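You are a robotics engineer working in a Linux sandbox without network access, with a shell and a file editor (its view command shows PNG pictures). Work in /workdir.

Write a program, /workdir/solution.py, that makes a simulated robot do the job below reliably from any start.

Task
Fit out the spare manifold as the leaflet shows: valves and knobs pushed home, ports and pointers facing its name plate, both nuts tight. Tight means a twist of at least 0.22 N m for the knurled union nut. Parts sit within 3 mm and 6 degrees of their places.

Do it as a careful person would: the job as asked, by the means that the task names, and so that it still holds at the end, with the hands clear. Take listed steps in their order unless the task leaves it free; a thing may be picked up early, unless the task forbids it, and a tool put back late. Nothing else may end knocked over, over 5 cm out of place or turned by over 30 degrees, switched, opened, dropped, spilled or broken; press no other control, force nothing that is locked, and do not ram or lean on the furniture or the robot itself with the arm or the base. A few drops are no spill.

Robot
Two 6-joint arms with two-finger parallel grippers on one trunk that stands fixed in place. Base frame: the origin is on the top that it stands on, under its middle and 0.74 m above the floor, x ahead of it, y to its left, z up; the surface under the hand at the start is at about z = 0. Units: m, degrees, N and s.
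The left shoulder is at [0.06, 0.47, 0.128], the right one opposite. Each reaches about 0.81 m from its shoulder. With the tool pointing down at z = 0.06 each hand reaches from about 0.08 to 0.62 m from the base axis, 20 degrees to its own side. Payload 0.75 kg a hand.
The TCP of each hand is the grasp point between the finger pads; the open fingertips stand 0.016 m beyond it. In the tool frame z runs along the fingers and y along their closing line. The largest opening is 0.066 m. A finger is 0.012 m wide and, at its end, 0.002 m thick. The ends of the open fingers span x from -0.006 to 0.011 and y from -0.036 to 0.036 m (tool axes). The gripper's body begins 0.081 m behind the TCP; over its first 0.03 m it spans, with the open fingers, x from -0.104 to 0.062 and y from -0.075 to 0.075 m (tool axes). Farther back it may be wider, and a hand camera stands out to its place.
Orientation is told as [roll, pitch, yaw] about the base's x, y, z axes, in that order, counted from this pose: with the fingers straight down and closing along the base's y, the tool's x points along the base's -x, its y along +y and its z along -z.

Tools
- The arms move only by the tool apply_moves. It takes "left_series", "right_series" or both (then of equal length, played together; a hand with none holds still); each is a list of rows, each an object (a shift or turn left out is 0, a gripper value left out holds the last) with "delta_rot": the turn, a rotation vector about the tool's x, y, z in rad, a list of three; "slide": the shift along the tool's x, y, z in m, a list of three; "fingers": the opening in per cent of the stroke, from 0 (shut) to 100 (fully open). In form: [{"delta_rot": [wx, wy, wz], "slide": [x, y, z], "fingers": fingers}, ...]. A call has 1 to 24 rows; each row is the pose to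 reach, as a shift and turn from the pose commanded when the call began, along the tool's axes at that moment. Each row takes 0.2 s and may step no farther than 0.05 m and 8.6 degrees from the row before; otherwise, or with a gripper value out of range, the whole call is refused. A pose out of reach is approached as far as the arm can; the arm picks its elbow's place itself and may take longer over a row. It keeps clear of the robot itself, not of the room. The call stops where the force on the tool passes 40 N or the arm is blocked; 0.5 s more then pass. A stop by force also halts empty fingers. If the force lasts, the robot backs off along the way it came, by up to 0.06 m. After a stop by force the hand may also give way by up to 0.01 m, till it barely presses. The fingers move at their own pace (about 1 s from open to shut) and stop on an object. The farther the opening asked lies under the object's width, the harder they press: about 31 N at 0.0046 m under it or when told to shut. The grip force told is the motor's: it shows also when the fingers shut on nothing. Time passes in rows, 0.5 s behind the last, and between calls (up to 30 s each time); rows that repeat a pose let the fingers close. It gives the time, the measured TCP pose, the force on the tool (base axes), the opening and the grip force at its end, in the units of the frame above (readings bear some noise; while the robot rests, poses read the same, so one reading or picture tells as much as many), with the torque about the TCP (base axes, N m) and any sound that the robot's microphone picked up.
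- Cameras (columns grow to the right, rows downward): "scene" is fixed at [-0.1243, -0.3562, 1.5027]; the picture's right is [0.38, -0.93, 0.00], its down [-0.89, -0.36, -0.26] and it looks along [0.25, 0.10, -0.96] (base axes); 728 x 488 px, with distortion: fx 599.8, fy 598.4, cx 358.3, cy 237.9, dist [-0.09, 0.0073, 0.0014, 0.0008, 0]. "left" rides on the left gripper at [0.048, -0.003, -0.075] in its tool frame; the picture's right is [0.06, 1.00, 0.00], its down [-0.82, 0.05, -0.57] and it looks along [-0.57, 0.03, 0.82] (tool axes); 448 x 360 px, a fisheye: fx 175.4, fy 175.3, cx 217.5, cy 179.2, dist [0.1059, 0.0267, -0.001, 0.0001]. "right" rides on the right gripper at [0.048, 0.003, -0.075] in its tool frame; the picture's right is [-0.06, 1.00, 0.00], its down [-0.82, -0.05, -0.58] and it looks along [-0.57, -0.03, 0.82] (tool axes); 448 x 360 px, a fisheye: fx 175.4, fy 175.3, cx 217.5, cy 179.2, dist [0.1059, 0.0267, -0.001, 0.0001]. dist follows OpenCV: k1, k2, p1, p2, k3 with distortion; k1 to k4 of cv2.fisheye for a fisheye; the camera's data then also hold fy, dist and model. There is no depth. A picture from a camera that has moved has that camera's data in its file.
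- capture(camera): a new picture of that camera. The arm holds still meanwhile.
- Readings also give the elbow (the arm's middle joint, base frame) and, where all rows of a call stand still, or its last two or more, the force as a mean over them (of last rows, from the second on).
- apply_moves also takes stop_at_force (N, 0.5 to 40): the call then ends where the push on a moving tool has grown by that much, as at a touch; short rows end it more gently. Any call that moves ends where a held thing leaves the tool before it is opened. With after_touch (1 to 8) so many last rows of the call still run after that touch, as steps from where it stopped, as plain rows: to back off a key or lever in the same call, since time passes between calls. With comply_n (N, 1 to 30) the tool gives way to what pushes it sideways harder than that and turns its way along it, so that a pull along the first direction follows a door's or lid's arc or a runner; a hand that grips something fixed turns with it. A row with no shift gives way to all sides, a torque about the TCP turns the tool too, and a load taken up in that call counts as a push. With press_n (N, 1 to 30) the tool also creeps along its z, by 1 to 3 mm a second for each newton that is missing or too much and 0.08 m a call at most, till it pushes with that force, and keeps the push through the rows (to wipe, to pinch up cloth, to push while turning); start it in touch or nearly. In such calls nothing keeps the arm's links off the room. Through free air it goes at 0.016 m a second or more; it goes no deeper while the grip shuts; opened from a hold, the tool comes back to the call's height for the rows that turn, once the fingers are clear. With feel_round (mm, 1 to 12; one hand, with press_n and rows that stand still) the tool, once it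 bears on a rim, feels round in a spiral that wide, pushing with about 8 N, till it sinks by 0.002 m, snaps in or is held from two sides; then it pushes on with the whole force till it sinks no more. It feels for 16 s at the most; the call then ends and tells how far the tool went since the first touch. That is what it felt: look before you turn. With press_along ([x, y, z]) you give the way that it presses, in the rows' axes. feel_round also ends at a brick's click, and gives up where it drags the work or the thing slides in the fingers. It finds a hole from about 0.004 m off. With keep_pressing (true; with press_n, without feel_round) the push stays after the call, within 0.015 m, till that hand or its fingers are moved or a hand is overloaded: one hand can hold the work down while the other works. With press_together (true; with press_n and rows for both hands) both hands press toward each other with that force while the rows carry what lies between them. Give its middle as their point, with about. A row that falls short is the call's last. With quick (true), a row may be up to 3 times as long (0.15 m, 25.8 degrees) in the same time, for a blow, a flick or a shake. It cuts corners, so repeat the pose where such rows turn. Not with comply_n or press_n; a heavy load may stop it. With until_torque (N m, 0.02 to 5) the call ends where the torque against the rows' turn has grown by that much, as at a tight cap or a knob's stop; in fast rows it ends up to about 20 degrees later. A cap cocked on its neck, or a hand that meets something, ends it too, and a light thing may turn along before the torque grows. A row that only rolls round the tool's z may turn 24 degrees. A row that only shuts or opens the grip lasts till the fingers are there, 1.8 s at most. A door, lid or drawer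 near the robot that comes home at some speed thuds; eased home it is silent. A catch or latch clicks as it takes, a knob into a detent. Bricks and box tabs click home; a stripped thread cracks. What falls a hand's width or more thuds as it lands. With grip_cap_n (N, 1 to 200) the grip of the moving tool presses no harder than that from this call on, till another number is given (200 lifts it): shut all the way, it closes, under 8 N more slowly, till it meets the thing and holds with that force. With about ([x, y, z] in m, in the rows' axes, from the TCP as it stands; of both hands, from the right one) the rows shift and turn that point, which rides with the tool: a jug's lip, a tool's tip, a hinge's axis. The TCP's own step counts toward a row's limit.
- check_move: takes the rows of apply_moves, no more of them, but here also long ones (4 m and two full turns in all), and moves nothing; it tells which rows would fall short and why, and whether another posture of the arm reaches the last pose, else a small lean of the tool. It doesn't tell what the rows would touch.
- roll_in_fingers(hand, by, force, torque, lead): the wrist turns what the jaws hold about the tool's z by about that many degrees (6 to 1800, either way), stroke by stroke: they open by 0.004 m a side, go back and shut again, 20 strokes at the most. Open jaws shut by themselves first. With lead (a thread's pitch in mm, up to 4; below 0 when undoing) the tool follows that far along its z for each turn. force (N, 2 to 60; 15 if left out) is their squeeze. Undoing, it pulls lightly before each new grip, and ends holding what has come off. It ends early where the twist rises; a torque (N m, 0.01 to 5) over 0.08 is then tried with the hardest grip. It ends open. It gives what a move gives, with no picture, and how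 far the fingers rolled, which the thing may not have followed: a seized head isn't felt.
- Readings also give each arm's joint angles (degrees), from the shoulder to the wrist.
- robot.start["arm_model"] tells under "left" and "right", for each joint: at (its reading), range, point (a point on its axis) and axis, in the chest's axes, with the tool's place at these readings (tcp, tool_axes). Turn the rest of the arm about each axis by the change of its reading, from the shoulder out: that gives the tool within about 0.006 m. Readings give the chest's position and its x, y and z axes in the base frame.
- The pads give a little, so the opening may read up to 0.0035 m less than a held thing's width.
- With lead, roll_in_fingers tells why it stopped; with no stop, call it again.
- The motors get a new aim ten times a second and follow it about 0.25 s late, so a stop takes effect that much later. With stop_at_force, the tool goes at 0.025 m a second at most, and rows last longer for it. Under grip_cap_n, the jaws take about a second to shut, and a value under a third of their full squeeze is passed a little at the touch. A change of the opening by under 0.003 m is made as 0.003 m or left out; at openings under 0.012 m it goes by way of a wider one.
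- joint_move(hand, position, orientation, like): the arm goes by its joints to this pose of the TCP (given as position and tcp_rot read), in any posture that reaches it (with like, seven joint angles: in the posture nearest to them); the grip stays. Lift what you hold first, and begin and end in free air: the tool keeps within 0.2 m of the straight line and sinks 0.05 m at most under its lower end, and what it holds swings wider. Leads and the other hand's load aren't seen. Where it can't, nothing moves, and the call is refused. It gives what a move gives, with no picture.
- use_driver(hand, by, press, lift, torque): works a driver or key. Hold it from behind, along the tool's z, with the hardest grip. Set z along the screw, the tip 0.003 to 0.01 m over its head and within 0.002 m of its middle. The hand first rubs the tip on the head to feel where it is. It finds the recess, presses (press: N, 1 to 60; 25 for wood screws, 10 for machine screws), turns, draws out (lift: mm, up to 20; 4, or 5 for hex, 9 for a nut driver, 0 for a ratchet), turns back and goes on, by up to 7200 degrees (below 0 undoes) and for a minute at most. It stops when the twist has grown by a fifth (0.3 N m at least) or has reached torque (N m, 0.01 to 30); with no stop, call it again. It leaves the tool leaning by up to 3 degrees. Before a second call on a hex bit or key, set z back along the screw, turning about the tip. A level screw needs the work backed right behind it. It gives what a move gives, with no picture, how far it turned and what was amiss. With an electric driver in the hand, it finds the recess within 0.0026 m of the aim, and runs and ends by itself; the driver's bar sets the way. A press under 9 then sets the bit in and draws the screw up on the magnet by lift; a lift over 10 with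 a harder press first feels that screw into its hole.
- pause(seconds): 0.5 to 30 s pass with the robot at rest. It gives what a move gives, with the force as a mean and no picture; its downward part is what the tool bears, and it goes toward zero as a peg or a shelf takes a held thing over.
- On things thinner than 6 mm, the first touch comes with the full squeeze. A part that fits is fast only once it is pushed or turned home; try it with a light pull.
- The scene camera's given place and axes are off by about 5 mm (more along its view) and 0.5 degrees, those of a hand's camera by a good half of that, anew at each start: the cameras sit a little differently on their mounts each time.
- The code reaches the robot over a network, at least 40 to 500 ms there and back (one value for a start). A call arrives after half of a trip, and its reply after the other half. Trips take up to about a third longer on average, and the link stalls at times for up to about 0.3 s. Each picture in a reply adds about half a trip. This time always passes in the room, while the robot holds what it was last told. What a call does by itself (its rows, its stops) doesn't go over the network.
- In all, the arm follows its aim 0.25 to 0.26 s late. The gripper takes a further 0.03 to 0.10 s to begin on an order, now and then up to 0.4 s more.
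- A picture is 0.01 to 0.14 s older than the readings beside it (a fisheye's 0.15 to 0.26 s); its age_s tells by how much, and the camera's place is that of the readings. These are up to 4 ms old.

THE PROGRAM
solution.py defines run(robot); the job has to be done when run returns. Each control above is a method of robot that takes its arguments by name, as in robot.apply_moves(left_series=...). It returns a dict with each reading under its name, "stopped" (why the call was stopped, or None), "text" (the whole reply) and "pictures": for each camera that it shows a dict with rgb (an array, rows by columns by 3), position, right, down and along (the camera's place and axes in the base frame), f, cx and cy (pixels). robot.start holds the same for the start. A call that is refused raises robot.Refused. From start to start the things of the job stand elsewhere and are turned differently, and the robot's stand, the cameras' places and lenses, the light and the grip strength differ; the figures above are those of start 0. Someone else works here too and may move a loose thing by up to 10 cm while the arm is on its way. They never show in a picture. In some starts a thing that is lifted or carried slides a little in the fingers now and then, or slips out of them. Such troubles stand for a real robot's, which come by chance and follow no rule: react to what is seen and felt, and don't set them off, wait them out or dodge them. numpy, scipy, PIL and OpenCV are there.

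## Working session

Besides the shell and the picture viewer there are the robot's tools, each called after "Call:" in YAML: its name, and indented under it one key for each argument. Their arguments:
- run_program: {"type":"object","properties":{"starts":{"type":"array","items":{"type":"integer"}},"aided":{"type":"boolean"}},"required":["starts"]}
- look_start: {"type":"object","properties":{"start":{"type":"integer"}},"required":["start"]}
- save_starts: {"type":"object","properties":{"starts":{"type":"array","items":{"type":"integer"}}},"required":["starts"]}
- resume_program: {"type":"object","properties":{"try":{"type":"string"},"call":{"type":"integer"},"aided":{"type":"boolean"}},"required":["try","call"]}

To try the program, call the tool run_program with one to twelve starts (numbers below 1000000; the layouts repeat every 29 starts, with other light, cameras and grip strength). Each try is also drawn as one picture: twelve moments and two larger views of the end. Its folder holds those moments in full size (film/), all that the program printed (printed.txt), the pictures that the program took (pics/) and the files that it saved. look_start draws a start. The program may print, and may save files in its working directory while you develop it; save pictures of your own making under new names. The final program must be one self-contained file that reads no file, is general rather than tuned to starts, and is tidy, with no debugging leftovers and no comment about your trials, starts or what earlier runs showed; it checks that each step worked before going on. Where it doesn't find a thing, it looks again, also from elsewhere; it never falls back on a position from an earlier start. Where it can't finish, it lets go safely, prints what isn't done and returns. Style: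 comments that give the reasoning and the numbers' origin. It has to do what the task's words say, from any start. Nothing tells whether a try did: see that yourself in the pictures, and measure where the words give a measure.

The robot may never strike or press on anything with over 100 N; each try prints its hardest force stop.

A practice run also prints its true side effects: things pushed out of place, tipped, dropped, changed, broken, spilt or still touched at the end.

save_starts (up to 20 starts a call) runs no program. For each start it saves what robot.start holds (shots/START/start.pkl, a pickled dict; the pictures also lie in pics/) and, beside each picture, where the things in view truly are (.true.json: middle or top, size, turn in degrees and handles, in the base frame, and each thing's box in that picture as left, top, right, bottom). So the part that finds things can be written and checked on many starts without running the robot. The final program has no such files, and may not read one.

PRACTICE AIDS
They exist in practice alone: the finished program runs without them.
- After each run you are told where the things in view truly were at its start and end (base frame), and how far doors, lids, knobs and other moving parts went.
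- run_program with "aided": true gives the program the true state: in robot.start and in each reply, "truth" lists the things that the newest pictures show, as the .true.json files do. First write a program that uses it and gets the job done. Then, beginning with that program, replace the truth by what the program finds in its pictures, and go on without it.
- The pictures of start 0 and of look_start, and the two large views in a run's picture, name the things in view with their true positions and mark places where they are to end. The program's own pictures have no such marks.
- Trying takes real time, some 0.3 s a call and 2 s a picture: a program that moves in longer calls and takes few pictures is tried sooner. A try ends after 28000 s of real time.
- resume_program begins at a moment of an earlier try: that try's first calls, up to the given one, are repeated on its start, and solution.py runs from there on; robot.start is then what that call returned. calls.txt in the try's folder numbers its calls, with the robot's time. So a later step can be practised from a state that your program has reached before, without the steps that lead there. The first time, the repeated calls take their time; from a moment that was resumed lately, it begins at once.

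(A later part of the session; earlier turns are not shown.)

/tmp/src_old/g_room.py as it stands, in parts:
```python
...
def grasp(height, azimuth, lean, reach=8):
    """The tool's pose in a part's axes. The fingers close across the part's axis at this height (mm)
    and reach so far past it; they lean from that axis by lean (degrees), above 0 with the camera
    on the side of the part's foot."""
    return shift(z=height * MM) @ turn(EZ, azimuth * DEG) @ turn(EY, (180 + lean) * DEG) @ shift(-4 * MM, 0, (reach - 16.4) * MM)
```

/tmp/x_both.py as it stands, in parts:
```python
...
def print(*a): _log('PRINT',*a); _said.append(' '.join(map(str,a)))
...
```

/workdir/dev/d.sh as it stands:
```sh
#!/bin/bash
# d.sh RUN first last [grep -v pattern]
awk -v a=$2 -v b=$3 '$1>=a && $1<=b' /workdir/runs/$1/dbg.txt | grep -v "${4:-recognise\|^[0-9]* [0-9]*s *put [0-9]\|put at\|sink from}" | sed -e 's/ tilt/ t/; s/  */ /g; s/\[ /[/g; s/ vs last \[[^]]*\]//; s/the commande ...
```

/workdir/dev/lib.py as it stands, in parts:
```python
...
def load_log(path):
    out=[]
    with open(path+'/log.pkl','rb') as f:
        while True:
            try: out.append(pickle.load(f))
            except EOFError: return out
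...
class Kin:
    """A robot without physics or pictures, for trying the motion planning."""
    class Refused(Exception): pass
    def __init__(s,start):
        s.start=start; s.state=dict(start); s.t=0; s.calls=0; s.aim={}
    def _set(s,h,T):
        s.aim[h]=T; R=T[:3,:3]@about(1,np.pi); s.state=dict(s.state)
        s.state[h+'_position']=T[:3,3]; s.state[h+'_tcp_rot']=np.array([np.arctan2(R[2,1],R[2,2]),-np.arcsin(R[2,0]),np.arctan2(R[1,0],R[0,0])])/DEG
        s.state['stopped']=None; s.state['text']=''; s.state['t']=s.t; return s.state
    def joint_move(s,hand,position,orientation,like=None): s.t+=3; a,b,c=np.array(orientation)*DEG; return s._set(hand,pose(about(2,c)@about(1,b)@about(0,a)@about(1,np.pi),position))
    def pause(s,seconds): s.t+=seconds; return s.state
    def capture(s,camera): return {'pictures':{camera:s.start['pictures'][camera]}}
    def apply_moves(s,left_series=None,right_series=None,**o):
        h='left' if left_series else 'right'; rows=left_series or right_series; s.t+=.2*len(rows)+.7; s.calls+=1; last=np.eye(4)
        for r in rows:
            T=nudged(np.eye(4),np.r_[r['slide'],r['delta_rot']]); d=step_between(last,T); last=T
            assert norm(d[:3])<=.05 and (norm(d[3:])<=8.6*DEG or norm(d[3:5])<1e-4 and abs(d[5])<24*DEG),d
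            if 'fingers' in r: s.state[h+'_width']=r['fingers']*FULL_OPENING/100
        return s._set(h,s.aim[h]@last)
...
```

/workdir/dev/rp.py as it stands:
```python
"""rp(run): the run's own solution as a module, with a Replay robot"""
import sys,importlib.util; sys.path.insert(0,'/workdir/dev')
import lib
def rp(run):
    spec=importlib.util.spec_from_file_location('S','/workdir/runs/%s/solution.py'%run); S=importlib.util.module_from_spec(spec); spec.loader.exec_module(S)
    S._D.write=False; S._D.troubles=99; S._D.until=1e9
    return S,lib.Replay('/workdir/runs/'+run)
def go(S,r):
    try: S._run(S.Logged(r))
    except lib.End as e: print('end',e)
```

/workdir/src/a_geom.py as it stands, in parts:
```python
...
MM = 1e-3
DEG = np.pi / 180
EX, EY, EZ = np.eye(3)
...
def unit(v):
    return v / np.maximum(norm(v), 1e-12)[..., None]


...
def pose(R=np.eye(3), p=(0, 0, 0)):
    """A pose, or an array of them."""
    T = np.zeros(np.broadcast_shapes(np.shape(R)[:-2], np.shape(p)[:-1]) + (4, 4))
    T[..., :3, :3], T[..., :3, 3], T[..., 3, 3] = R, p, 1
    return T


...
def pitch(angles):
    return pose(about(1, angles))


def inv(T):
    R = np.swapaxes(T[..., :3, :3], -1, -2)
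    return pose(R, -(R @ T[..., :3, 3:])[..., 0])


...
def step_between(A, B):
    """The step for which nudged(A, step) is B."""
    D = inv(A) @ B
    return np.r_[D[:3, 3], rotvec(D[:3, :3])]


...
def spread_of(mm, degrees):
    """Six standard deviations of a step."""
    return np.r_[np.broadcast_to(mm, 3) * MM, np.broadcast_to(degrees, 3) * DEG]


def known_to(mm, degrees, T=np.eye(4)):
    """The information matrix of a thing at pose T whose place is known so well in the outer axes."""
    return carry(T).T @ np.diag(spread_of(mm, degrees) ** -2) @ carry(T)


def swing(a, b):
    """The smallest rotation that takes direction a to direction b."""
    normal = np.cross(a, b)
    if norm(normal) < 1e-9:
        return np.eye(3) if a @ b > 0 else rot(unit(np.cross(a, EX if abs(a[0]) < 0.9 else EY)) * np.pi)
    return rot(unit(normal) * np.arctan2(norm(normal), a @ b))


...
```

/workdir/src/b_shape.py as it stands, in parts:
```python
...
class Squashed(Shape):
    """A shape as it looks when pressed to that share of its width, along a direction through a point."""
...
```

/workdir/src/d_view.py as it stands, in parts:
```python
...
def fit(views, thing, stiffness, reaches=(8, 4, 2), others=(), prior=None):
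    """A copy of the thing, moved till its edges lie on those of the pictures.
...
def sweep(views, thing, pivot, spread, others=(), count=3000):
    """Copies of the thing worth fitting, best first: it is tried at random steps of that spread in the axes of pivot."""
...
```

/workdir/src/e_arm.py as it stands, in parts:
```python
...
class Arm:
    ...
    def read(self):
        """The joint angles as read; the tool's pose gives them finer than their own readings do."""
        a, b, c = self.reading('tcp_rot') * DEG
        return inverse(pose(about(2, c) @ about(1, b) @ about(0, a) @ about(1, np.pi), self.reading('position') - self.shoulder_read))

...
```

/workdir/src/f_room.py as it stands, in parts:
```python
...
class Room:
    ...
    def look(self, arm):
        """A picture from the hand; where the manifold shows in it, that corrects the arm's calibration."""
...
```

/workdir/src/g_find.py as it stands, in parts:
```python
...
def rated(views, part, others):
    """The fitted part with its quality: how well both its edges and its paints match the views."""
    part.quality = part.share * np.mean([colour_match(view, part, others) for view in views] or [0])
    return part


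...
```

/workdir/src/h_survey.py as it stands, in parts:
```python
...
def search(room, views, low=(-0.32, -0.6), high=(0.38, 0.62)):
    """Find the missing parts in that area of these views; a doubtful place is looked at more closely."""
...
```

```bash
cd /workdir; cat dev/v.py; ls runs/035_start160/pics | sed -n 95,125p; ls runs/035_start160/v | awk -F_ '$1>=430 && $1<=700'; W=220 dev/d.sh 035_start160 482 900 | head -60; cat dev/t36.py; python dev/t36.py 035_start160 436 490
```

```text
"""v.py RUN first last [cols] [pattern]: tiles the overlays of those calls"""
import sys,glob,os,cv2,numpy as np
run,a,b=sys.argv[1],int(sys.argv[2]),int(sys.argv[3]); cols=int(sys.argv[4]) if len(sys.argv)>4 else 6; pat=sys.argv[5] if len(sys.argv)>5 else ''
fs=[f for f in sorted(glob.glob('/workdir/runs/%s/v/*%s*.png'%(run,pat))) if a<=int(os.path.basename(f)[:4])<=b][:36]
ims=[cv2.putText(cv2.imread(f),os.path.basename(f)[:-4],(3,14),0,.5,(0,0,255),1,cv2.LINE_AA) for f in fs]
while len(ims)%cols: ims.append(np.zeros_like(ims[0]))
cv2.imwrite('/tmp/a.png',np.vstack([np.hstack(ims[i:i+cols]) for i in range(0,len(ims),cols)]))
1045_right.json
1045_right.png
104_right.json
104_right.png
1050_right.json
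1050_right.png
1054_right.json
1054_right.png
1058_right.json
1058_right.png
1066_right.json
1066_right.png
1069_right.json
1069_right.png
106_right.json
106_right.png
1071_right.json
1071_right.png
1079_right.json
1079_right.png
1083_right.json
1083_right.png
1085_right.json
1085_right.png
1089_right.json
1089_right.png
1090_right.json
1090_right.png
1093_right.json
1093_right.png
1094_right.json
0434_exam0.png
0434_exam1.png
0436_rec.png
0438_take.png
0443_held.png
0447_held.png
0451_held.png
0474_rec.png
0478_rec.png
0482_exam0.png
0482_exam1.png
0482_rec.png
0523_rec.png
0530_rec.png
0535_rec.png
0570_rec.png
0575_rec.png
0580_rec.png
0585_rec.png
0589_rec.png
0630_rec.png
0635_rec.png
0637_rec.png
0641_take.png
0646_held.png
0650_held.png
0654_held.png
0667_exam0.png
0667_exam1.png
0682_exam0.png
0682_exam1.png
0695_exam0.png
0695_exam1.png
0698_rec.png
482 search done; missing ['valve'] cpu 95
482 examine valve 1 z14.6 xy [-167.2 -29.2] valve[-137.3 98.1 13.9] t90 hd-18 s1.19(e0.75) err[-0.3 0.1 -1.1] tt90 ty162 2
482 PRINT valve 1: a valve was not where it had been seen
482 == search again
535 search done; missing ['valve'] cpu 113
535 == search again
589 search done; missing ['valve'] cpu 137
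589 == search again
635 search done; missing ['valve'] cpu 149
635 == bring valve 1
637 take right valve[78.6 -68.3 15.5] t86 hd-35 s1.27(e0.72) err[0.6 -0.3 -0.5] tt85 ty-3 band [0. 0. 14.] lean 60 cost 1.1 toolz [0.2 0.4 -0.9]
641 last look valve[78.8 -68.4 15.2] t84 hd-36 s1.12(e0.66) err[0.8 -0.4 -0.8] tt85 ty-3
643 closed in [1.1 0.8 0.2 0. -0.1 0.1] q [49.9 25.6 98.5 16.8 33. -14.9]
646 held w24.2 vs plan [-0.9 0.2 -1.3 -0.6 0. -0.9] valve[78.2 -66.8 62.4] t84 hd-35 s1.36(e0.72) err[0.2 0.2 -0.6] tt85 ty-3
650 held w27.6 vs plan [-1. 0.1 -1.9 -1.1 0.5 -0.6] valve[-10.4 112.5 138.4] t0 hd119 s1.31(e0.70) axerr[-0.6 -0.6 0.4] tt1 dh-1
654 held w29.0 vs plan [-1. 0.1 -1.3 -1. -0. -0.8] valve[-9.1 112.8 129.9] t1 hd120 s1.42(e0.76) axerr[-0.4 -0.3 -0.1] tt2 dh-1
660 STOPPED stopped in row 3 (right hand): it sank and bears again, or is held from two sides; 
660 press 6 [-6.1 92.4 88.1] F [-0.8 -0.5 1. ] w29.0
660 sunk [0.5 0.2 -0.3] F [-0.8 -0.5 1. ] w29.0
662 anchor moved [-0.1 -0.2 -0.3] in 0.8 s
667 examine valve 1 z73.3 xy [0.1 0.3] valve[-8.9 112.6 112.4] t1 hd120 s1.32(e0.71) axerr[0. -0.4 -0.6] tt1 dh-0 2
667 == fasten valve 1 turned -60.1 False
670 above left q [-59.4 19.8 66.5 -0.6 93.9 0.1]
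675 closed in [-1.6 2.7 0.2 0.1 0.1 -0.6] q [-60. 20. 76.9 -0.2 83.3 -0.3]
682 examine valve 1 z74.6 xy [0.1 -0.2] valve[-18.7 96.2 113.6] t1 hd-180 s1.43(e0.75) axerr[0.3 -0.1 0.6] tt0 dh-1 2
682 == fasten valve 1 turned 0.2 False
684 above left q [-60.2 18.9 65.1 -0.4 95.9 119.8]
689 press 12 [-2.1 98.6 165.8] F [2.9 -7.3 16.8] w19.9
690 HEARD snap
690 press 18 [-1.8 99.4 160.9] F [1. -1.9 13.6] w19.9
693 anchor moved [0.2 -0.2 0.2] in 1.2 s
695 examine valve 1 z67.1 xy [0. -0.1] valve[-18.5 96.6 106.2] t2 hd-179 s1.43(e0.78) axerr[0.5 0.6 0.2] tt1 dh0 2
695 == fasten valve 1 turned 1.1 True
695 == bring valve 2
698 take right valve[146.8 -123.3 15.1] t90 hd138 s1.43(e0.79) err[0.8 -0.3 0.1] tt90 ty138 band [0. 0. 14.] lean 75 cost 0.3 toolz [-0.2 -0.2 -1. ]
702 last look valve[146. -123.6 14. ] t90 hd138 s1.52(e0.84) err[0. -0.6 -1. ] tt90 ty138
705 closed in [-0.4 -0.1 -0.6 0.2 -0.1 -0. ] q [40.1 42.8 65.1 -3.5 87. -7.4]
708 held w24.5 vs plan [-1.3 0.1 -1.4 -0.1 0.1 -0. ] valve[147. -123. 60.8] t91 hd138 s1.63(e0.85) err[0. -1. -1.2] tt90 ty127
712 held w27.4 vs plan [-1.3 0.1 -1.4 -0.1 0.1 -0. ] valve[-7.9 49.5 138.6] t1 hd120 s1.28(e0.67) axerr[0.2 0.5 0.6] tt0 dh0
716 held w29.0 vs plan [-1.3 0.1 -1.4 -0.1 0.1 -0. ] valve[-9.3 48.9 132.1] t1 hd120 s1.41(e0.77) axerr[0.7 -0.1 0.1] tt0 dh0
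720 sunk [0.3 1.1 13. ] F [-1.1 -0.9 12.6] w29.0
723 held w29.0 vs plan [-1.4 -0. -1.3 -0.2 1.8 0.1] valve[-7.5 47.7 138.9] t2 hd120 s1.47(e0.80) axerr[0.4 -0.3 -0.1] tt2 dh-0
727 held w29.0 vs plan [-1.4 -0. -1.3 -0.2 1.8 0.1] valve[-8.9 48.9 132.6] t1 hd120 s1.46(e0.79) axerr[0.1 -0.1 0.6] tt0 dh-0
731 sunk [0.1 0.7 12.1] F [-3.6 -6.6 12.5] w29.0
734 held w29.0 vs plan [-1.4 -0.1 -1.4 -0.2 3.8 0.1] valve[-8.4 49. 138.8] t3 hd120 s1.42(e0.78) axerr[0.6 0. -0.2] tt2 dh0
738 held w29.0 vs plan [-1.4 -0.1 -1.4 -0.2 3.8 0.1] valve[-9. 48. 128.9] t1 hd120 s1.38(e0.76) axerr[0. 0.1 -0.1] tt0 dh0
744 STOPPED stopped in row 3 (right hand): it sank and bears again, or is held from two sides; 
744 press 6 [-4.7 29.3 91.8] F [-0.9 -2.5 1.1] w29.0
744 sunk [-0.5 -0.3 0.4] F [-0.9 -2.5 1.1] w29.0
746 anchor moved [0. 0. 0.] in 0.9 s
752 examine valve 2 z73.7 xy [-0.2 0.1] valve[-9.1 48.7 112.7] t1 hd120 s1.37(e0.75) axerr[-0.1 -0.3 -0.3] tt0 dh0 2
752 == fasten valve 2 turned -60.0 False
756 above left q [-63.9 33.8 44.8 -0.4 101.9 -4.2]
760 closed in [-0. -0.9 -1.2 0. 0. -0.1] q [-63.9 32.5 56.3 -0.2 91.3 -4.2]
767 examine valve 2 z74.2 xy [0.1 0.2] valve[-19. 31.9 113.1] t1 hd180 s1.55(e0.81) axerr[0. -0.1 0.1] tt1 dh-0 2
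767 == fasten valve 2 turned -0.1 False
769 above left q [-64.3 35.3 38.9 -0.1 106. 131. ]
774 press 12 [-2.8 32.6 167.1] F [5.6 -9.6 15.8] w20.4
775 press 18 [-2.1 32.7 166.5] F [4.5 -7. 22.3] w20.4
776 HEARD snap
"""when did things move (truth) : t36.py RUN first last"""
from lib import *
L=load_log('/workdir/runs/'+sys.argv[1]); last={}
for i,(n,k,r) in enumerate(L[:int(sys.argv[3])+1]):
    T=r.get('truth'); T=(T if isinstance(T,list) else T.get('things',[])) if T else []
    for t in T:
        c=np.array(t['centre']); seen=last.setdefault(t['name'],[])
        if not any(norm(c-s)<.003 for s in seen):
            seen.append(c)
            if i>=int(sys.argv[2]): print(i,n,t['name'],c*1e3,t.get('yaw'),t.get('tilt'))
442 apply_moves manifold y valve [ 409. -456.   32.] -36.0 126
444 apply_moves manifold y valve [302. -78. 119.] -67.0 47
445 apply_moves manifold y valve [261.   8. 148.] -75.0 36
446 apply_moves manifold y valve [249.  93. 128.] -75.0 36
448 apply_moves manifold y valve [248.  92. 118.] -75.0 36
450 apply_moves manifold y valve [248.  93. 121.] -75.0 36
453 apply_moves manifold y valve [248.  93. 114.] -75.0 35
455 apply_moves manifold y valve [249. 106. 108.] -78.0 41
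456 apply_moves manifold y valve [247. 108. 105.] -79.0 36
457 apply_moves cream stem knob [174.  71.  12.] -46.0 90
457 apply_moves manifold y valve [135.  81.  22.] -18.0 90
458 joint_move cream stem knob [180.  57.  12.] -59.0 90
458 joint_move manifold y valve [143.  78.  15.] 162.0 90
475 apply_moves valve board [ 328. -321.   11.] -86.0 0
```

```bash
cd /workdir; python - <<'E'
import cv2,numpy as np,glob
fs=['runs/035_start160/pics/%s'%f for f in ('438_right.png','443_right.png','447_right.png','451_right.png')]
import os
print([os.path.exists(f) for f in fs], [f for f in sorted(os.listdir('runs/035_start160/pics')) if f[:2] in('43','44','45') and f[3]=='_'])
ims=[cv2.imread(f) for f in fs if os.path.exists(f)]
cv2.imwrite('/tmp/a.png',np.vstack([np.hstack(ims[:2]),np.hstack(ims[2:4])]))
E
```

```text
[False, False, False, False] []Traceback (most recent call last):
  File "<stdin>", line 6, in <module>
    return _nx.concatenate(arrs, 1, dtype=dtype, casting=casting)
           ~~~~~~~~~~~~~~~^^^^^^^^^^^^^^^^^^^^^^^^^^^^^^^^^^^^^^^
ValueError: need at least one array to concatenate
```

View /tmp/a.png

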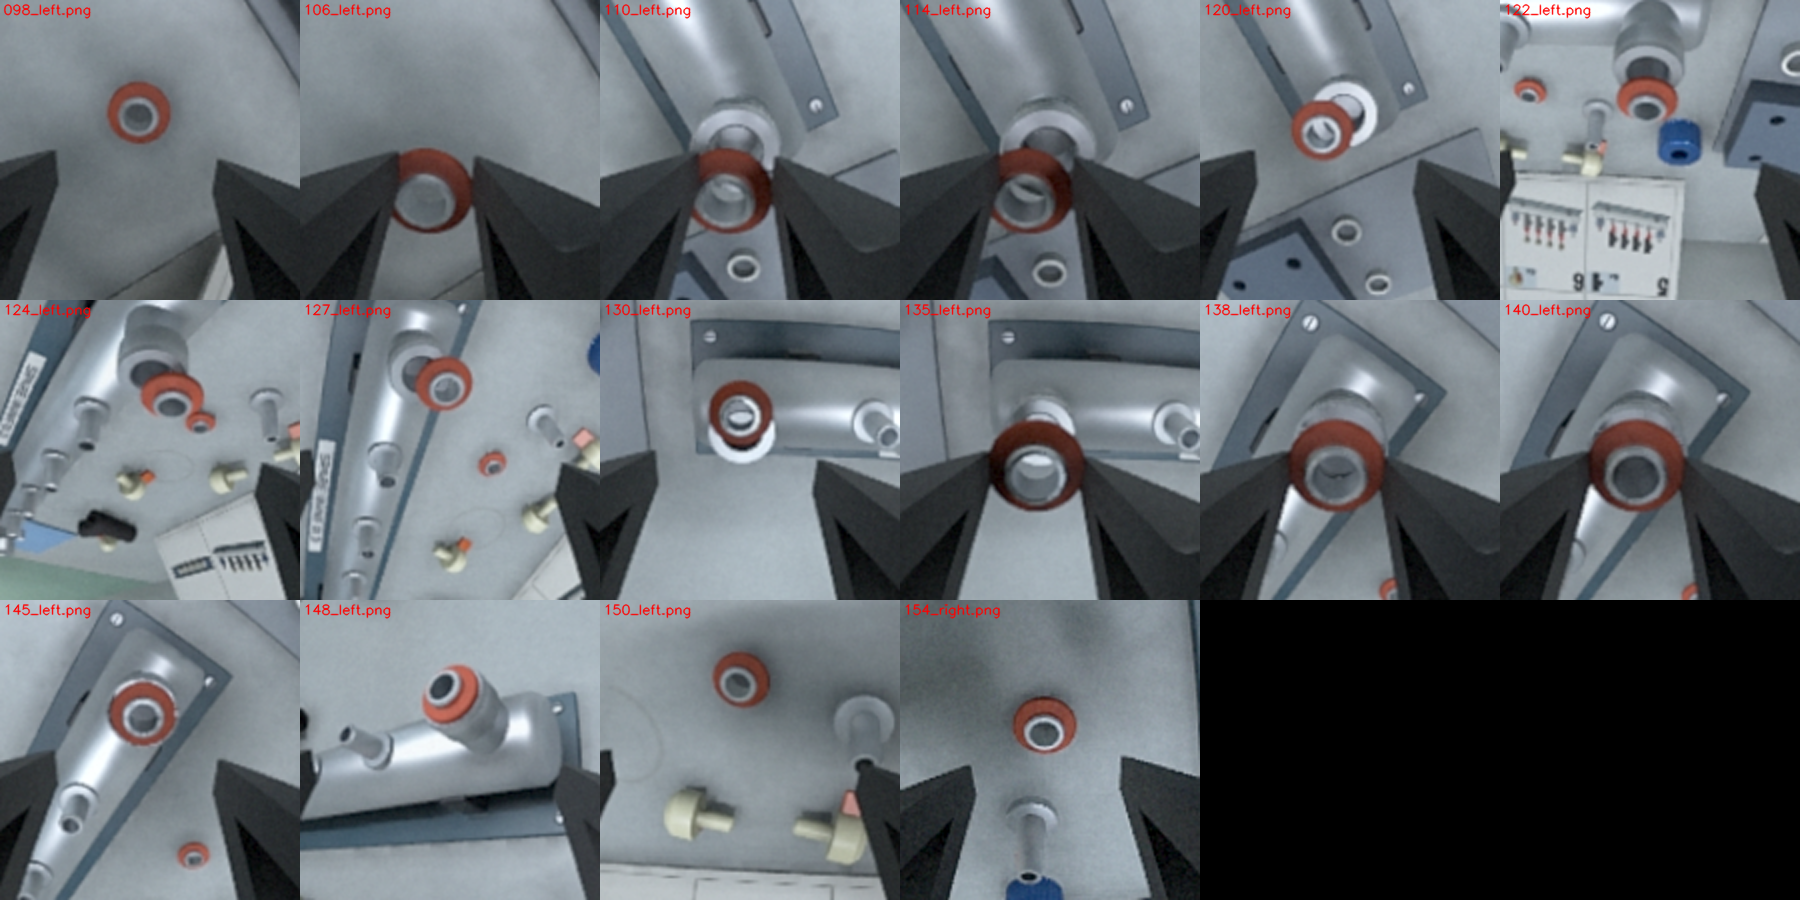

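```bash
cd /workdir; cat dev/lib.py | head -80; cat > dev/pic.py <<'E'
"""pic.py RUN n n n ...: tiles the pictures of those calls"""
from lib import *
L=load_log('/workdir/runs/'+sys.argv[1]); ims=[]
for n in map(int,sys.argv[2:]):
    p=list(L[n][2]['pictures'].values())[0]; im=(255*(p['rgb'][...,::-1]/255.)**.75).astype(np.uint8); im=cv2.resize(im,(560,450),interpolation=cv2.INTER_CUBIC)
    ims.append(cv2.putText(im,str(n),(3,20),0,.7,(0,0,255),2))
while len(ims)%3: ims.append(np.zeros_like(ims[0]))
cv2.imwrite('/tmp/a.png',np.vstack([np.hstack(ims[i:i+3]) for i in range(0,len(ims),3)]))
E
cd dev; python pic.py 035_start160 438 443 447
```

```text
import sys,pickle,glob,json,time,os
sys.path.insert(0,'/workdir/dev')
for _f in sorted(glob.glob('/workdir/src/*.py')): exec(compile(open(_f).read(),_f,'exec'))
np.set_printoptions(precision=2,suppress=True,linewidth=200)
SU=spread_of(1,1)
def load_log(path):
    out=[]
    with open(path+'/log.pkl','rb') as f:
        while True:
            try: out.append(pickle.load(f))
            except EOFError: return out
def overlay(view,items,s=3,box=None,gamma=0.7,flip=False):
    im=(255*(view.rgb[...,::-1]/255.)**gamma).astype(np.uint8); im=cv2.resize(im,None,fx=s,fy=s,interpolation=cv2.INTER_CUBIC)
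    for uv,col in items:
        for u in uv: cv2.circle(im,(int(round(((u[0]+.5)*s-.5)*16)),int(round(((u[1]+.5)*s-.5)*16))),12,col,-1,cv2.LINE_AA,4)
    if box is not None: im=im[int(max(0,box[1])*s):int(box[3]*s),int(max(0,box[0])*s):int(box[2]*s)]
    return im[::-1,::-1].copy() if flip else im
def tile(ims,cols,size,path='/tmp/a.png',names=None):
    out=[]
    for i,im in enumerate(ims):
        o=np.zeros((size[1],size[0],3),np.uint8)
        if im.size:
            f=min(size[0]/im.shape[1],size[1]/im.shape[0]); im=cv2.resize(im,None,fx=f,fy=f,interpolation=cv2.INTER_AREA if f<1 else cv2.INTER_CUBIC)[:size[1],:size[0]]; o[:im.shape[0],:im.shape[1]]=im
        if names: cv2.putText(o,str(names[i]),(3,14),0,.45,(0,0,255),1,cv2.LINE_AA)
        out.append(o)
    while len(out)%cols: out.append(np.zeros_like(out[0]))
    cv2.imwrite(path,np.vstack([np.hstack(out[i:i+cols]) for i in range(0,len(out),cols)]))
class End(BaseException): pass
class Replay:
    """Plays a log back, whatever the program asks: moves return the readings before the next capture."""
    class Refused(Exception): pass
    def __init__(s,path): s.L=load_log(path); s.start=s.L[0][2]; s.i=1
    def __getattr__(s,n):
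        def f(**k):
            if s.i>=len(s.L): raise End()
            m,kk,r=s.L[s.i][:3]
            if m!=n: raise End('diverged at %d: %s vs %s'%(s.i,n,m))
            s.i+=1; return r
        return f
class Kin:
    """A robot without physics or pictures, for trying the motion planning."""
    class Refused(Exception): pass
    def __init__(s,start):
        s.start=start; s.state=dict(start); s.t=0; s.calls=0; s.aim={}
    def _set(s,h,T):
        s.aim[h]=T; R=T[:3,:3]@about(1,np.pi); s.state=dict(s.state)
        s.state[h+'_position']=T[:3,3]; s.state[h+'_tcp_rot']=np.array([np.arctan2(R[2,1],R[2,2]),-np.arcsin(R[2,0]),np.arctan2(R[1,0],R[0,0])])/DEG
        s.state['stopped']=None; s.state['text']=''; s.state['t']=s.t; return s.state
    def joint_move(s,hand,position,orientation,like=None): s.t+=3; a,b,c=np.array(orientation)*DEG; return s._set(hand,pose(about(2,c)@about(1,b)@about(0,a)@about(1,np.pi),position))
    def pause(s,seconds): s.t+=seconds; return s.state
    def capture(s,camera): return {'pictures':{camera:s.start['pictures'][camera]}}
    def apply_moves(s,left_series=None,right_series=None,**o):
        h='left' if left_series else 'right'; rows=left_series or right_series; s.t+=.2*len(rows)+.7; s.calls+=1; last=np.eye(4)
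        for r in rows:
            T=nudged(np.eye(4),np.r_[r['slide'],r['delta_rot']]); d=step_between(last,T); last=T
            assert norm(d[:3])<=.05 and (norm(d[3:])<=8.6*DEG or norm(d[3:5])<1e-4 and abs(d[5])<24*DEG),d
            if 'fingers' in r: s.state[h+'_width']=r['fingers']*FULL_OPENING/100
        return s._set(h,s.aim[h]@last)
NAMES={'centring ring':'ring','hose nipple':'nipple','blanking plug':'plug','manifold y valve':'valve','cream stem knob':'knob','knurled union nut':'nut'}
def truth_of(L,first=False):
    """all things that the log's replies named: {(name,centre): entry}"""
    out={}
    for n,k,r in (l[:3] for l in L):
        T=r.get('truth') or []
        for t in (T if isinstance(T,list) else T.get('things',[])): out[(t['name'],tuple(t['centre']))]=t
    return list(out.values())
def man_y(L):
    for t in truth_of(L):
        if t['name']=='new cartridge': return t['centre'][1]-.42
        if t['name']=='red clamp bar': return t['centre'][1]-.57
def survey_of(path):
    r=Replay(path); room=Room(r); views=survey(room); return room,views,r.L
def layout_path(k): return glob.glob('/workdir/runs/01[567]_start%d'%k)[0]
def cached(k):
    """room (with scenery), views, truth (bench frame) of the aided survey of layout k"""
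    f='/workdir/cache/%d.pkl'%k
    if not os.path.exists(f):
        room,V,L=survey_of(layout_path(k)); find_scenery(room,V); sc=room.fixed[4:]; assert len(sc)==6; tr=truth_of(L); y=man_y(L)
        for t in tr: t['at']=np.array(t['centre'])-(.28,y,0)
        arms=[(a.base,a.errors,a.sightings,a.mount,0) for a in room.arms]
```

View /tmp/a.png

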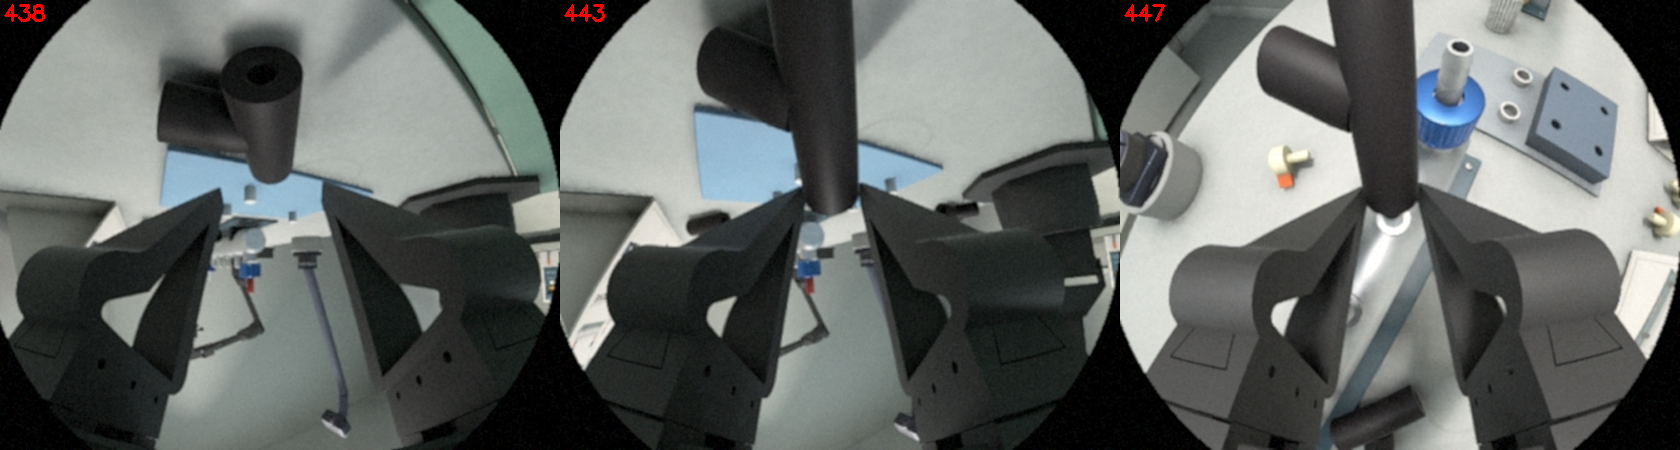

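```bash
cd /workdir/dev; cat > snap.py <<'E'
"""at(run, fn, call): replays the run till function fn is entered at or after that call; gives (S, args, r)"""
from rp import *
import numpy as np, glob, ast
class Stop(BaseException): pass
def at(run,fn,call):
    S,r=rp(run); G={}; F=getattr(S,fn)
    def g(*a,**k):
        if S._D.n>=call: G['a']=a; raise Stop()
        return F(*a,**k)
    setattr(S,fn,g)
    try: go(S,r)
    except Stop: pass
    setattr(S,fn,F)
    return S,G.get('a'),r
def renew(S,*names):
    """takes these top-level functions/constants from the present sources"""
    for f in sorted(glob.glob('/workdir/src/*.py')):
        for node in ast.parse(open(f).read()).body:
            nm=getattr(node,'name',None) or (isinstance(node,ast.Assign) and ast.unparse(node.targets[0]))
            if nm in names: exec(compile(ast.Module([node],[]),f,'exec'),vars(S))
E
cat > t50.py <<'E'
from snap import *
import time
t=time.time(); S,(room,arm),r=at('035_start160','measure_load',442); print(time.time()-t,S._D.n)
globals().update({k:v for k,v in vars(S).items() if not k.startswith('__') and k not in('print','at')})
view, load, things = room.look(arm), arm.load, room.things()
band = load.pose @ arm.grasp['band']
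middle, axis = band[:3, 3] * (1, 0, 1), unit(band[:3, 2] * (1, 0, 1))
pads = arm.tool @ pose(np.c_[np.cross(EY, axis), EY, axis], middle)
guess = load.at(arm.tool @ pose(swing(band[:3, 2], axis) @ band[:3, :3], middle) @ inv(arm.grasp['band']))
between_pads = inv(guess.pose) @ pads
share = min((arm.width + 0.9 * MM) / arm.grasp['width'], 1)
guess.shape = Squashed(load.shape, between_pads[:3, 3], between_pads[:3, 1], share)
roll=.2
def fitted(start, mm, degrees,prior):
    stiffness = known_to((mm, 0.3, mm), (1.5, degrees, roll * degrees), inv(between_pads))
    return rated([view], fit([view], start, stiffness, (10, 6, 3, 2), things, prior), things)
for piv in (0,-60,-40,-20,20,40,60):
    g=guess.at(pads@pitch(piv*DEG)@inv(between_pads)); t=time.time()
    for st in [g]+sweep([view], g, pads, spread_of((5, 0.3, 5), (1, 15, 8 * roll)), things)[:3]:
        p=fitted(st,6,15,g.pose); print(piv,_p(p),p.count,'q*c %.0f'%(p.quality*p.count),step_between(pads,p.pose@between_pads)/spread_of(1,1))
E
export OMP_NUM_THREADS=1; python t50.py
```

```text
66.7127742767334 442
0 valve[ 136.  -446.9   63.2] tilt94 hd33 s0.12(e0.13) err[  7.  -10.9  31.2] tt126 ty-36 198 q*c 12 [ 3.   0.1  2.3  1.1 -4.5  2. ]
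0 valve[ 127.3 -433.7   42.3] tilt133 hd35 s0.34(e0.25) err[-1.7  2.3 10.3] tt126 ty-36 235 q*c 40 [  3.1  -0.3  -4.3   2.5 -43.7  -2.9]
0 valve[ 127.4 -433.8   42.4] tilt133 hd35 s0.33(e0.24) err[-1.6  2.2 10.4] tt126 ty-36 234 q*c 38 [  3.2  -0.3  -4.3   2.3 -43.7  -2.5]
0 valve[ 126.5 -432.5   42.6] tilt132 hd35 s0.31(e0.24) err[-2.5  3.5 10.6] tt126 ty-36 234 q*c 36 [  2.8  -0.1  -6.3   2.3 -42.5  -2.1]
-60 valve[ 128.2 -436.9   30.2] tilt138 hd35 s0.95(e0.54) err[-0.8 -0.9 -1.8] tt126 ty-36 210 q*c 99 [ -7.1  -0.2   0.6   2.1 -48.5  -3. ]
-60 valve[ 128.3 -436.9   30.2] tilt138 hd35 s0.94(e0.54) err[-0.7 -0.9 -1.8] tt126 ty-36 210 q*c 99 [ -7.1  -0.1   0.7   2.1 -48.8  -2.8]
-60 valve[ 128.3 -436.9   30.2] tilt138 hd35 s0.95(e0.54) err[-0.7 -0.9 -1.8] tt126 ty-36 214 q*c 101 [ -7.   -0.2   0.8   2.1 -48.8  -2.9]
-60 valve[ 128.3 -436.9   30.2] tilt138 hd35 s0.94(e0.53) err[-0.7 -0.9 -1.8] tt126 ty-36 213 q*c 100 [ -7.   -0.2   0.8   2.  -48.9  -2.8]
-40 valve[ 127.8 -435.3   36.2] tilt130 hd33 s0.49(e0.31) err[-1.2  0.7  4.2] tt126 ty-36 220 q*c 54 [ -4.8  -0.   -4.6   1.2 -41.2   0.5]
-40 valve[ 128.3 -436.9   30.2] tilt138 hd35 s0.96(e0.54) err[-0.7 -0.9 -1.8] tt126 ty-36 216 q*c 103 [ -7.1  -0.2   0.7   2.3 -48.4  -3.4]
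-40 valve[ 128.3 -436.9   30.2] tilt138 hd35 s0.96(e0.55) err[-0.7 -0.9 -1.8] tt126 ty-36 216 q*c 103 [ -7.1  -0.2   0.7   2.3 -48.4  -3.4]
-40 valve[ 128.3 -436.9   30.1] tilt138 hd35 s0.96(e0.55) err[-0.7 -0.9 -1.9] tt126 ty-36 215 q*c 103 [ -7.1  -0.2   0.6   2.3 -48.3  -3.4]
-20 valve[ 133.3 -440.8   49.3] tilt118 hd34 s0.28(e0.23) err[ 4.3 -4.8 17.3] tt126 ty-36 211 q*c 29 [  2.3  -0.5  -0.3   2.7 -28.6   0.6]
-20 valve[ 128.2 -436.8   30.1] tilt137 hd36 s0.96(e0.55) err[-0.8 -0.8 -1.9] tt126 ty-36 209 q*c 100 [ -7.3  -0.2   0.3   2.6 -47.5  -4. ]
-20 valve[ 128.2 -436.8   30.1] tilt137 hd36 s0.96(e0.55) err[-0.8 -0.8 -1.9] tt126 ty-36 212 q*c 102 [ -7.3  -0.2   0.4   2.6 -47.5  -4.1]
-20 valve[ 128.2 -436.8   30.1] tilt137 hd36 s0.95(e0.54) err[-0.8 -0.8 -1.9] tt126 ty-36 208 q*c 99 [ -7.4  -0.2   0.3   2.7 -47.4  -4.1]
20 valve[ 134.  -442.8   71.1] tilt69 hd33 s0.03(e0.05) err[ 5.  -6.8 39.1] tt126 ty-36 102 q*c 1 [-1.5  0.  -0.3  1.1 20.4 -1.5]
20 valve[ 122.4 -425.3   52.3] tilt109 hd34 s0.23(e0.23) err[-6.6 10.7 20.3] tt126 ty-36 218 q*c 25 [  0.3   1.  -21.2   2.9 -19.2   2.1]
20 valve[ 136.6 -448.4   61.1] tilt76 hd32 s0.09(e0.10) err[  7.6 -12.4  29.1] tt126 ty-36 128 q*c 6 [-9.2 -0.3  4.5  0.4 13.8  1.9]
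20 valve[ 136.6 -448.8   63.1] tilt79 hd32 s0.06(e0.07) err[  7.6 -12.8  31.1] tt126 ty-36 127 q*c 4 [-5.4 -0.2  4.4 -0.1 10.7  1.7]
40 valve[ 133.6 -442.6   80.9] tilt44 hd32 s0.04(e0.09) err[ 4.6 -6.6 48.9] tt126 ty-36 86 q*c 2 [-3.7  0.   6.8  0.2 45.3 -0.2]
40 valve[ 135.9 -446.6   56.5] tilt84 hd33 s0.13(e0.12) err[  6.9 -10.6  24.5] tt126 ty-36 198 q*c 12 [-8.5 -0.3  2.   1.3  5.2  0.6]
40 valve[ 126.3 -432.5   59.5] tilt73 hd32 s0.05(e0.07) err[-2.7  3.5 27.5] tt126 ty-36 124 q*c 3 [-11.4   0.1 -14.1   0.3  16.5  -0.1]
40 valve[ 136.  -448.3   64.3] tilt77 hd32 s0.05(e0.06) err[  7.  -12.3  32.3] tt126 ty-36 121 q*c 3 [-5.5 -0.1  3.8 -0.5 12.6  2.3]
60 valve[ 128.  -433.8   89.4] tilt22 hd31 s0.02(e0.06) err[-1.   2.2 57.4] tt126 ty-36 116 q*c 1 [-2.2  0.   6.5 -0.7 67.7  0.3]
60 valve[ 135.8 -446.2   68.9] tilt67 hd32 s0.03(e0.05) err[  6.8 -10.2  36.9] tt126 ty-36 105 q*c 2 [-5.1  0.   3.8  0.9 22.4 -0.5]
60 valve[ 135.9 -446.6   70.3] tilt68 hd33 s0.02(e0.04) err[  6.9 -10.6  38.3] tt126 ty-36 104 q*c 1 [-3.9 -0.1  4.1  0.7 21.4  1.5]
60 valve[ 138.6 -450.3   71.9] tilt69 hd33 s0.02(e0.03) err[  9.6 -14.3  39.9] tt126 ty-36 101 q*c 1 [-1.7 -0.2  8.6  1.3 20.   2. ]
```

```bash
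cd /workdir; python - <<'E'
import glob,re
import numpy as np
rows=[]
for f in sorted(glob.glob('runs/0[23]*/dbg.txt')):
    cur=None
    for l in open(f):
        m=re.search(r'take (\w+) (\w+)\[.*band \[(.*?)\] lean (\d+).*toolz \[(.*?)\]',l)
        if m: cur=(m[2],tuple(float(x) for x in m[3].split()),int(m[4]),m[5]); continue
        m=re.search(r'held w([\d.]+) vs plan \[(.*?)\].* s([\d.]+)\(e.*tt(\d+)',l)
        if m and cur:
            v=[float(x) for x in m[2].split()]
            rows.append((f.split('/')[1],l.split()[0],cur,float(m[1]),v,float(m[3]))); cur=None
import collections
c=collections.Counter((r[2][0],r[2][1]) for r in rows); print(c)
for r in rows:
    if abs(r[4][4])>8 or r[5]<0.85: print(r)
E
```

```text
Counter({('knob', (0.0, 0.0, 7.0)): 302, ('valve', (0.0, 0.0, 14.0)): 241, ('ring', (0.0, 0.0, 0.0)): 130, ('nut', (0.0, 0.0, 15.0)): 130, ('nipple', (0.0, 0.0, 25.0)): 79, ('plug', (0.0, 0.0, 25.0)): 64, ('knob', (0.0, 0.0, -12.0)): 49, ('valve', (0.0, 0.0, 7.0)): 24, ('valve', (39.2, 0.0, 57.9)): 18, ('valve', (0.0, 0.0, 70.0)): 4, ('nut', (0.0, 0.0, 17.0)): 2, ('nut', (0.0, 0.0, 10.0)): 1})
('020_start10', '239', ('valve', (0.0, 0.0, 7.0), 45, ' 0.7 -0.1 -0.7'), 23.9, [2.9, 0.2, 1.8, 6.3, -26.4, -4.5], 1.03)
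('022_start37', '122', ('nipple', (0.0, 0.0, 25.0), 0, '-0.  0. -1.'), 12.3, [-0.2, 0.4, -1.1, -0.3, 0.1, 0.3], 0.37)
('022_start51', '150', ('ring', (0.0, 0.0, 0.0), 45, '-0.2  0.7 -0.7'), 24.3, [-0.4, 0.0, 0.5, 0.2, 9.3, -0.3], 1.29)
('022_start51', '174', ('nipple', (0.0, 0.0, 25.0), 0, '-0.  0. -1.'), 12.5, [8.5, 0.1, 0.5, -0.9, -26.1, -0.0], 0.84)
('023_start31', '62', ('valve', (0.0, 0.0, 14.0), 75, '-0.2 -0.2 -1. '), 24.8, [-1.9, 0.2, 2.5, 3.8, 24.9, 0.0], 1.32)
('023_start67', '62', ('valve', (0.0, 0.0, 7.0), 45, '-0.6 -0.3 -0.7'), 24.2, [0.9, 0.3, -0.2, -2.8, -13.5, 2.3], 1.52)
('024_start63', '112', ('nipple', (0.0, 0.0, 25.0), 0, ' 0.  0. -1.'), 12.5, [0.3, -0.3, -0.8, 0.2, 0.1, -0.1], 0.66)
('024_start65', '181', ('nipple', (0.0, 0.0, 25.0), 0, '-0. -0. -1.'), 12.2, [10.2, -0.1, 2.7, -1.1, -30.4, -0.4], 0.86)
('024_start65', '228', ('nipple', (0.0, 0.0, 25.0), 0, '-0.  -0.2 -1. '), 12.4, [-0.1, -0.0, -1.6, 0.4, 0.9, -0.4], 0.81)
('025_start39', '123', ('nipple', (0.0, 0.0, 25.0), 0, ' 0. -0. -1.'), 12.3, [0.1, -0.8, -1.1, 0.3, 0.2, -0.2], 0.36)
('025_start40', '262', ('nipple', (0.0, 0.0, 25.0), 0, ' 0. -0. -1.'), 12.4, [-1.0, -1.3, -2.6, 0.1, -0.3, 0.1], 0.39)
('025_start41', '124', ('nipple', (0.0, 0.0, 25.0), 15, ' 0.1  0.2 -1. '), 12.4, [2.8, 0.1, -0.6, -0.7, -1.8, -0.4], 0.81)
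('025_start41', '359', ('valve', (0.0, 0.0, 14.0), 75, '-0.2 -0.2 -1. '), 24.0, [-2.0, 0.1, 0.9, -0.0, 22.1, 0.3], 1.52)
('025_start41', '375', ('valve', (0.0, 0.0, 14.0), 75, '-0.2  0.1 -1. '), 27.4, [-6.9, -0.6, 12.6, 0.1, 47.6, 1.2], 1.0)
('025_start43', '111', ('nipple', (0.0, 0.0, 25.0), 0, '-0.  0. -1.'), 12.5, [-1.7, 0.2, -2.2, 0.4, 1.5, 0.1], 0.84)
('026_start50', '110', ('nipple', (0.0, 0.0, 25.0), 0, ' 0. -0. -1.'), 12.5, [0.1, -0.7, -0.9, 0.0, -0.2, 0.0], 0.48)
('026_start57', '137', ('nipple', (0.0, 0.0, 25.0), 0, '-0. -0. -1.'), 12.6, [1.2, 0.7, -0.8, 0.0, 0.2, -0.2], 0.64)
('027_start109', '118', ('nipple', (0.0, 0.0, 25.0), 0, ' 0. -0. -1.'), 12.5, [-0.7, 0.9, -1.0, -0.0, 0.1, -0.4], 0.42)
('027_start111', '143', ('nipple', (0.0, 0.0, 25.0), 0, '-0. -0. -1.'), 12.6, [0.9, -0.1, 0.9, 0.1, 0.2, -0.0], 0.61)
('027_start112', '232', ('nipple', (0.0, 0.0, 25.0), 0, ' 0. -0. -1.'), 12.6, [-0.5, -0.1, -0.7, -0.1, -0.1, -0.0], 0.69)
('027_start112', '256', ('nipple', (0.0, 0.0, 25.0), 0, ' 0.  0. -1.'), 12.6, [-0.1, -0.2, 0.4, 0.1, 0.2, -0.1], 0.68)
('027_start112', '279', ('nipple', (0.0, 0.0, 25.0), 0, ' 0. -0. -1.'), 12.6, [-0.1, -0.9, -1.8, 0.1, -0.1, 0.1], 0.49)
('027_start112', '302', ('nipple', (0.0, 0.0, 25.0), 0, ' 0.  0. -1.'), 12.4, [-1.1, 0.3, 0.1, -0.1, -0.3, 0.1], 0.61)
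('027_start112', '325', ('nipple', (0.0, 0.0, 25.0), 0, ' 0.  0. -1.'), 12.4, [13.4, 0.6, 12.1, 2.3, -40.7, -0.0], 0.77)
('027_start112', '350', ('nipple', (0.0, 0.0, 25.0), 0, '-0.   0.1 -1. '), 12.4, [0.8, -1.3, -0.8, 0.2, 0.1, 0.1], 0.27)
('027_start112', '372', ('nipple', (0.0, 0.0, 25.0), 0, ' 0.  0. -1.'), 12.4, [-0.0, 1.5, -0.8, 0.1, 0.1, -0.0], 0.42)
('027_start112', '395', ('nipple', (0.0, 0.0, 25.0), 0, '-0. -0. -1.'), 12.4, [0.5, -1.0, -1.3, 0.1, 0.2, 0.0], 0.36)
('027_start112', '423', ('nipple', (0.0, 0.0, 25.0), 0, ' 0.  0. -1.'), 12.4, [0.3, 1.1, 0.3, 0.0, -0.2, 0.2], 0.46)
('027_start112', '445', ('nipple', (0.0, 0.0, 25.0), 0, ' 0. -0. -1.'), 12.4, [0.4, 0.0, 4.0, 0.1, -0.2, -0.0], 0.8)
('027_start112', '470', ('nipple', (0.0, 0.0, 25.0), 0, ' 0.  0. -1.'), 12.4, [0.9, -1.1, 0.8, 0.1, -0.1, 0.1], 0.49)
('028_start110', '121', ('nipple', (0.0, 0.0, 25.0), 0, ' 0.  0. -1.'), 12.4, [0.6, -0.1, -2.3, 0.2, 0.0, 0.1], 0.61)
('028_start112', '87', ('nipple', (0.0, 0.0, 25.0), 0, ' 0.  0. -1.'), 12.4, [0.2, 1.2, -1.3, -0.2, 0.0, -0.1], 0.51)
('028_start112', '111', ('nipple', (0.0, 0.0, 25.0), 0, ' 0. -0. -1.'), 12.6, [-0.6, -0.3, -1.7, 0.2, -0.2, 0.0], 0.57)
('028_start112', '199', ('nipple', (0.0, 0.0, 25.0), 0, ' 0. -0. -1.'), 12.6, [-0.3, -0.6, -1.5, 0.2, -0.1, -0.0], 0.66)
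('028_start113', '415', ('nipple', (0.0, 0.0, 25.0), 0, '-0. -0. -1.'), 12.4, [-0.5, -0.0, -2.8, 0.5, 0.6, -0.1], 0.81)
('029_start117', '163', ('nipple', (0.0, 0.0, 25.0), 0, '-0.  0. -1.'), 12.2, [1.6, -1.9, 0.7, 0.3, 0.1, 0.1], 0.42)
('029_start123', '124', ('nipple', (0.0, 0.0, 25.0), 0, ' 0. -0. -1.'), 12.3, [-0.5, -0.2, 0.5, 0.1, 0.1, 0.1], 0.59)
('029_start123', '567', ('valve', (0.0, 0.0, 14.0), 60, '-0.3  0.4 -0.9'), 23.9, [1.4, 0.4, 2.5, -9.4, -23.1, 3.1], 1.54)
('029_start141', '130', ('nipple', (0.0, 0.0, 25.0), 0, ' 0. -0. -1.'), 12.5, [-0.4, 0.2, -1.6, -0.1, -0.1, -0.0], 0.53)
('030_start127', '138', ('nipple', (0.0, 0.0, 25.0), 0, ' 0. -0. -1.'), 12.2, [0.5, 0.9, -1.6, -0.0, 0.1, -0.1], 0.6)
('030_start137', '189', ('nipple', (0.0, 0.0, 25.0), 0, ' 0. -0. -1.'), 12.4, [0.3, 0.1, 0.7, -0.7, 2.6, 0.1], 0.8)
('030_start144', '135', ('nipple', (0.0, 0.0, 25.0), 0, ' 0. -0. -1.'), 12.4, [-1.0, 1.3, 0.2, 0.0, 0.0, 0.3], 0.34)
('035_start160', '443', ('valve', (0.0, 0.0, 7.0), 45, '-0.4  0.6 -0.7'), 24.7, [-0.4, -0.2, -0.0, 0.1, 0.0, -0.0], 0.02)
('035_start163', '108', ('nipple', (0.0, 0.0, 25.0), 15, ' 0.  -0.1 -1. '), 12.5, [-0.8, 0.4, -1.2, -0.3, 0.7, 0.4], 0.76)
('035_start165', '276', ('nut', (0.0, 0.0, 10.0), 150, '-0.4 -0.1 -0.9'), 38.7, [-0.3, 0.3, -0.2, 0.8, 0.5, 0.3], 0.83)
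('035_start166', '127', ('nipple', (0.0, 0.0, 25.0), 0, '-0. -0. -1.'), 12.6, [-0.2, 1.5, -0.2, 0.0, -0.1, -0.1], 0.32)
```

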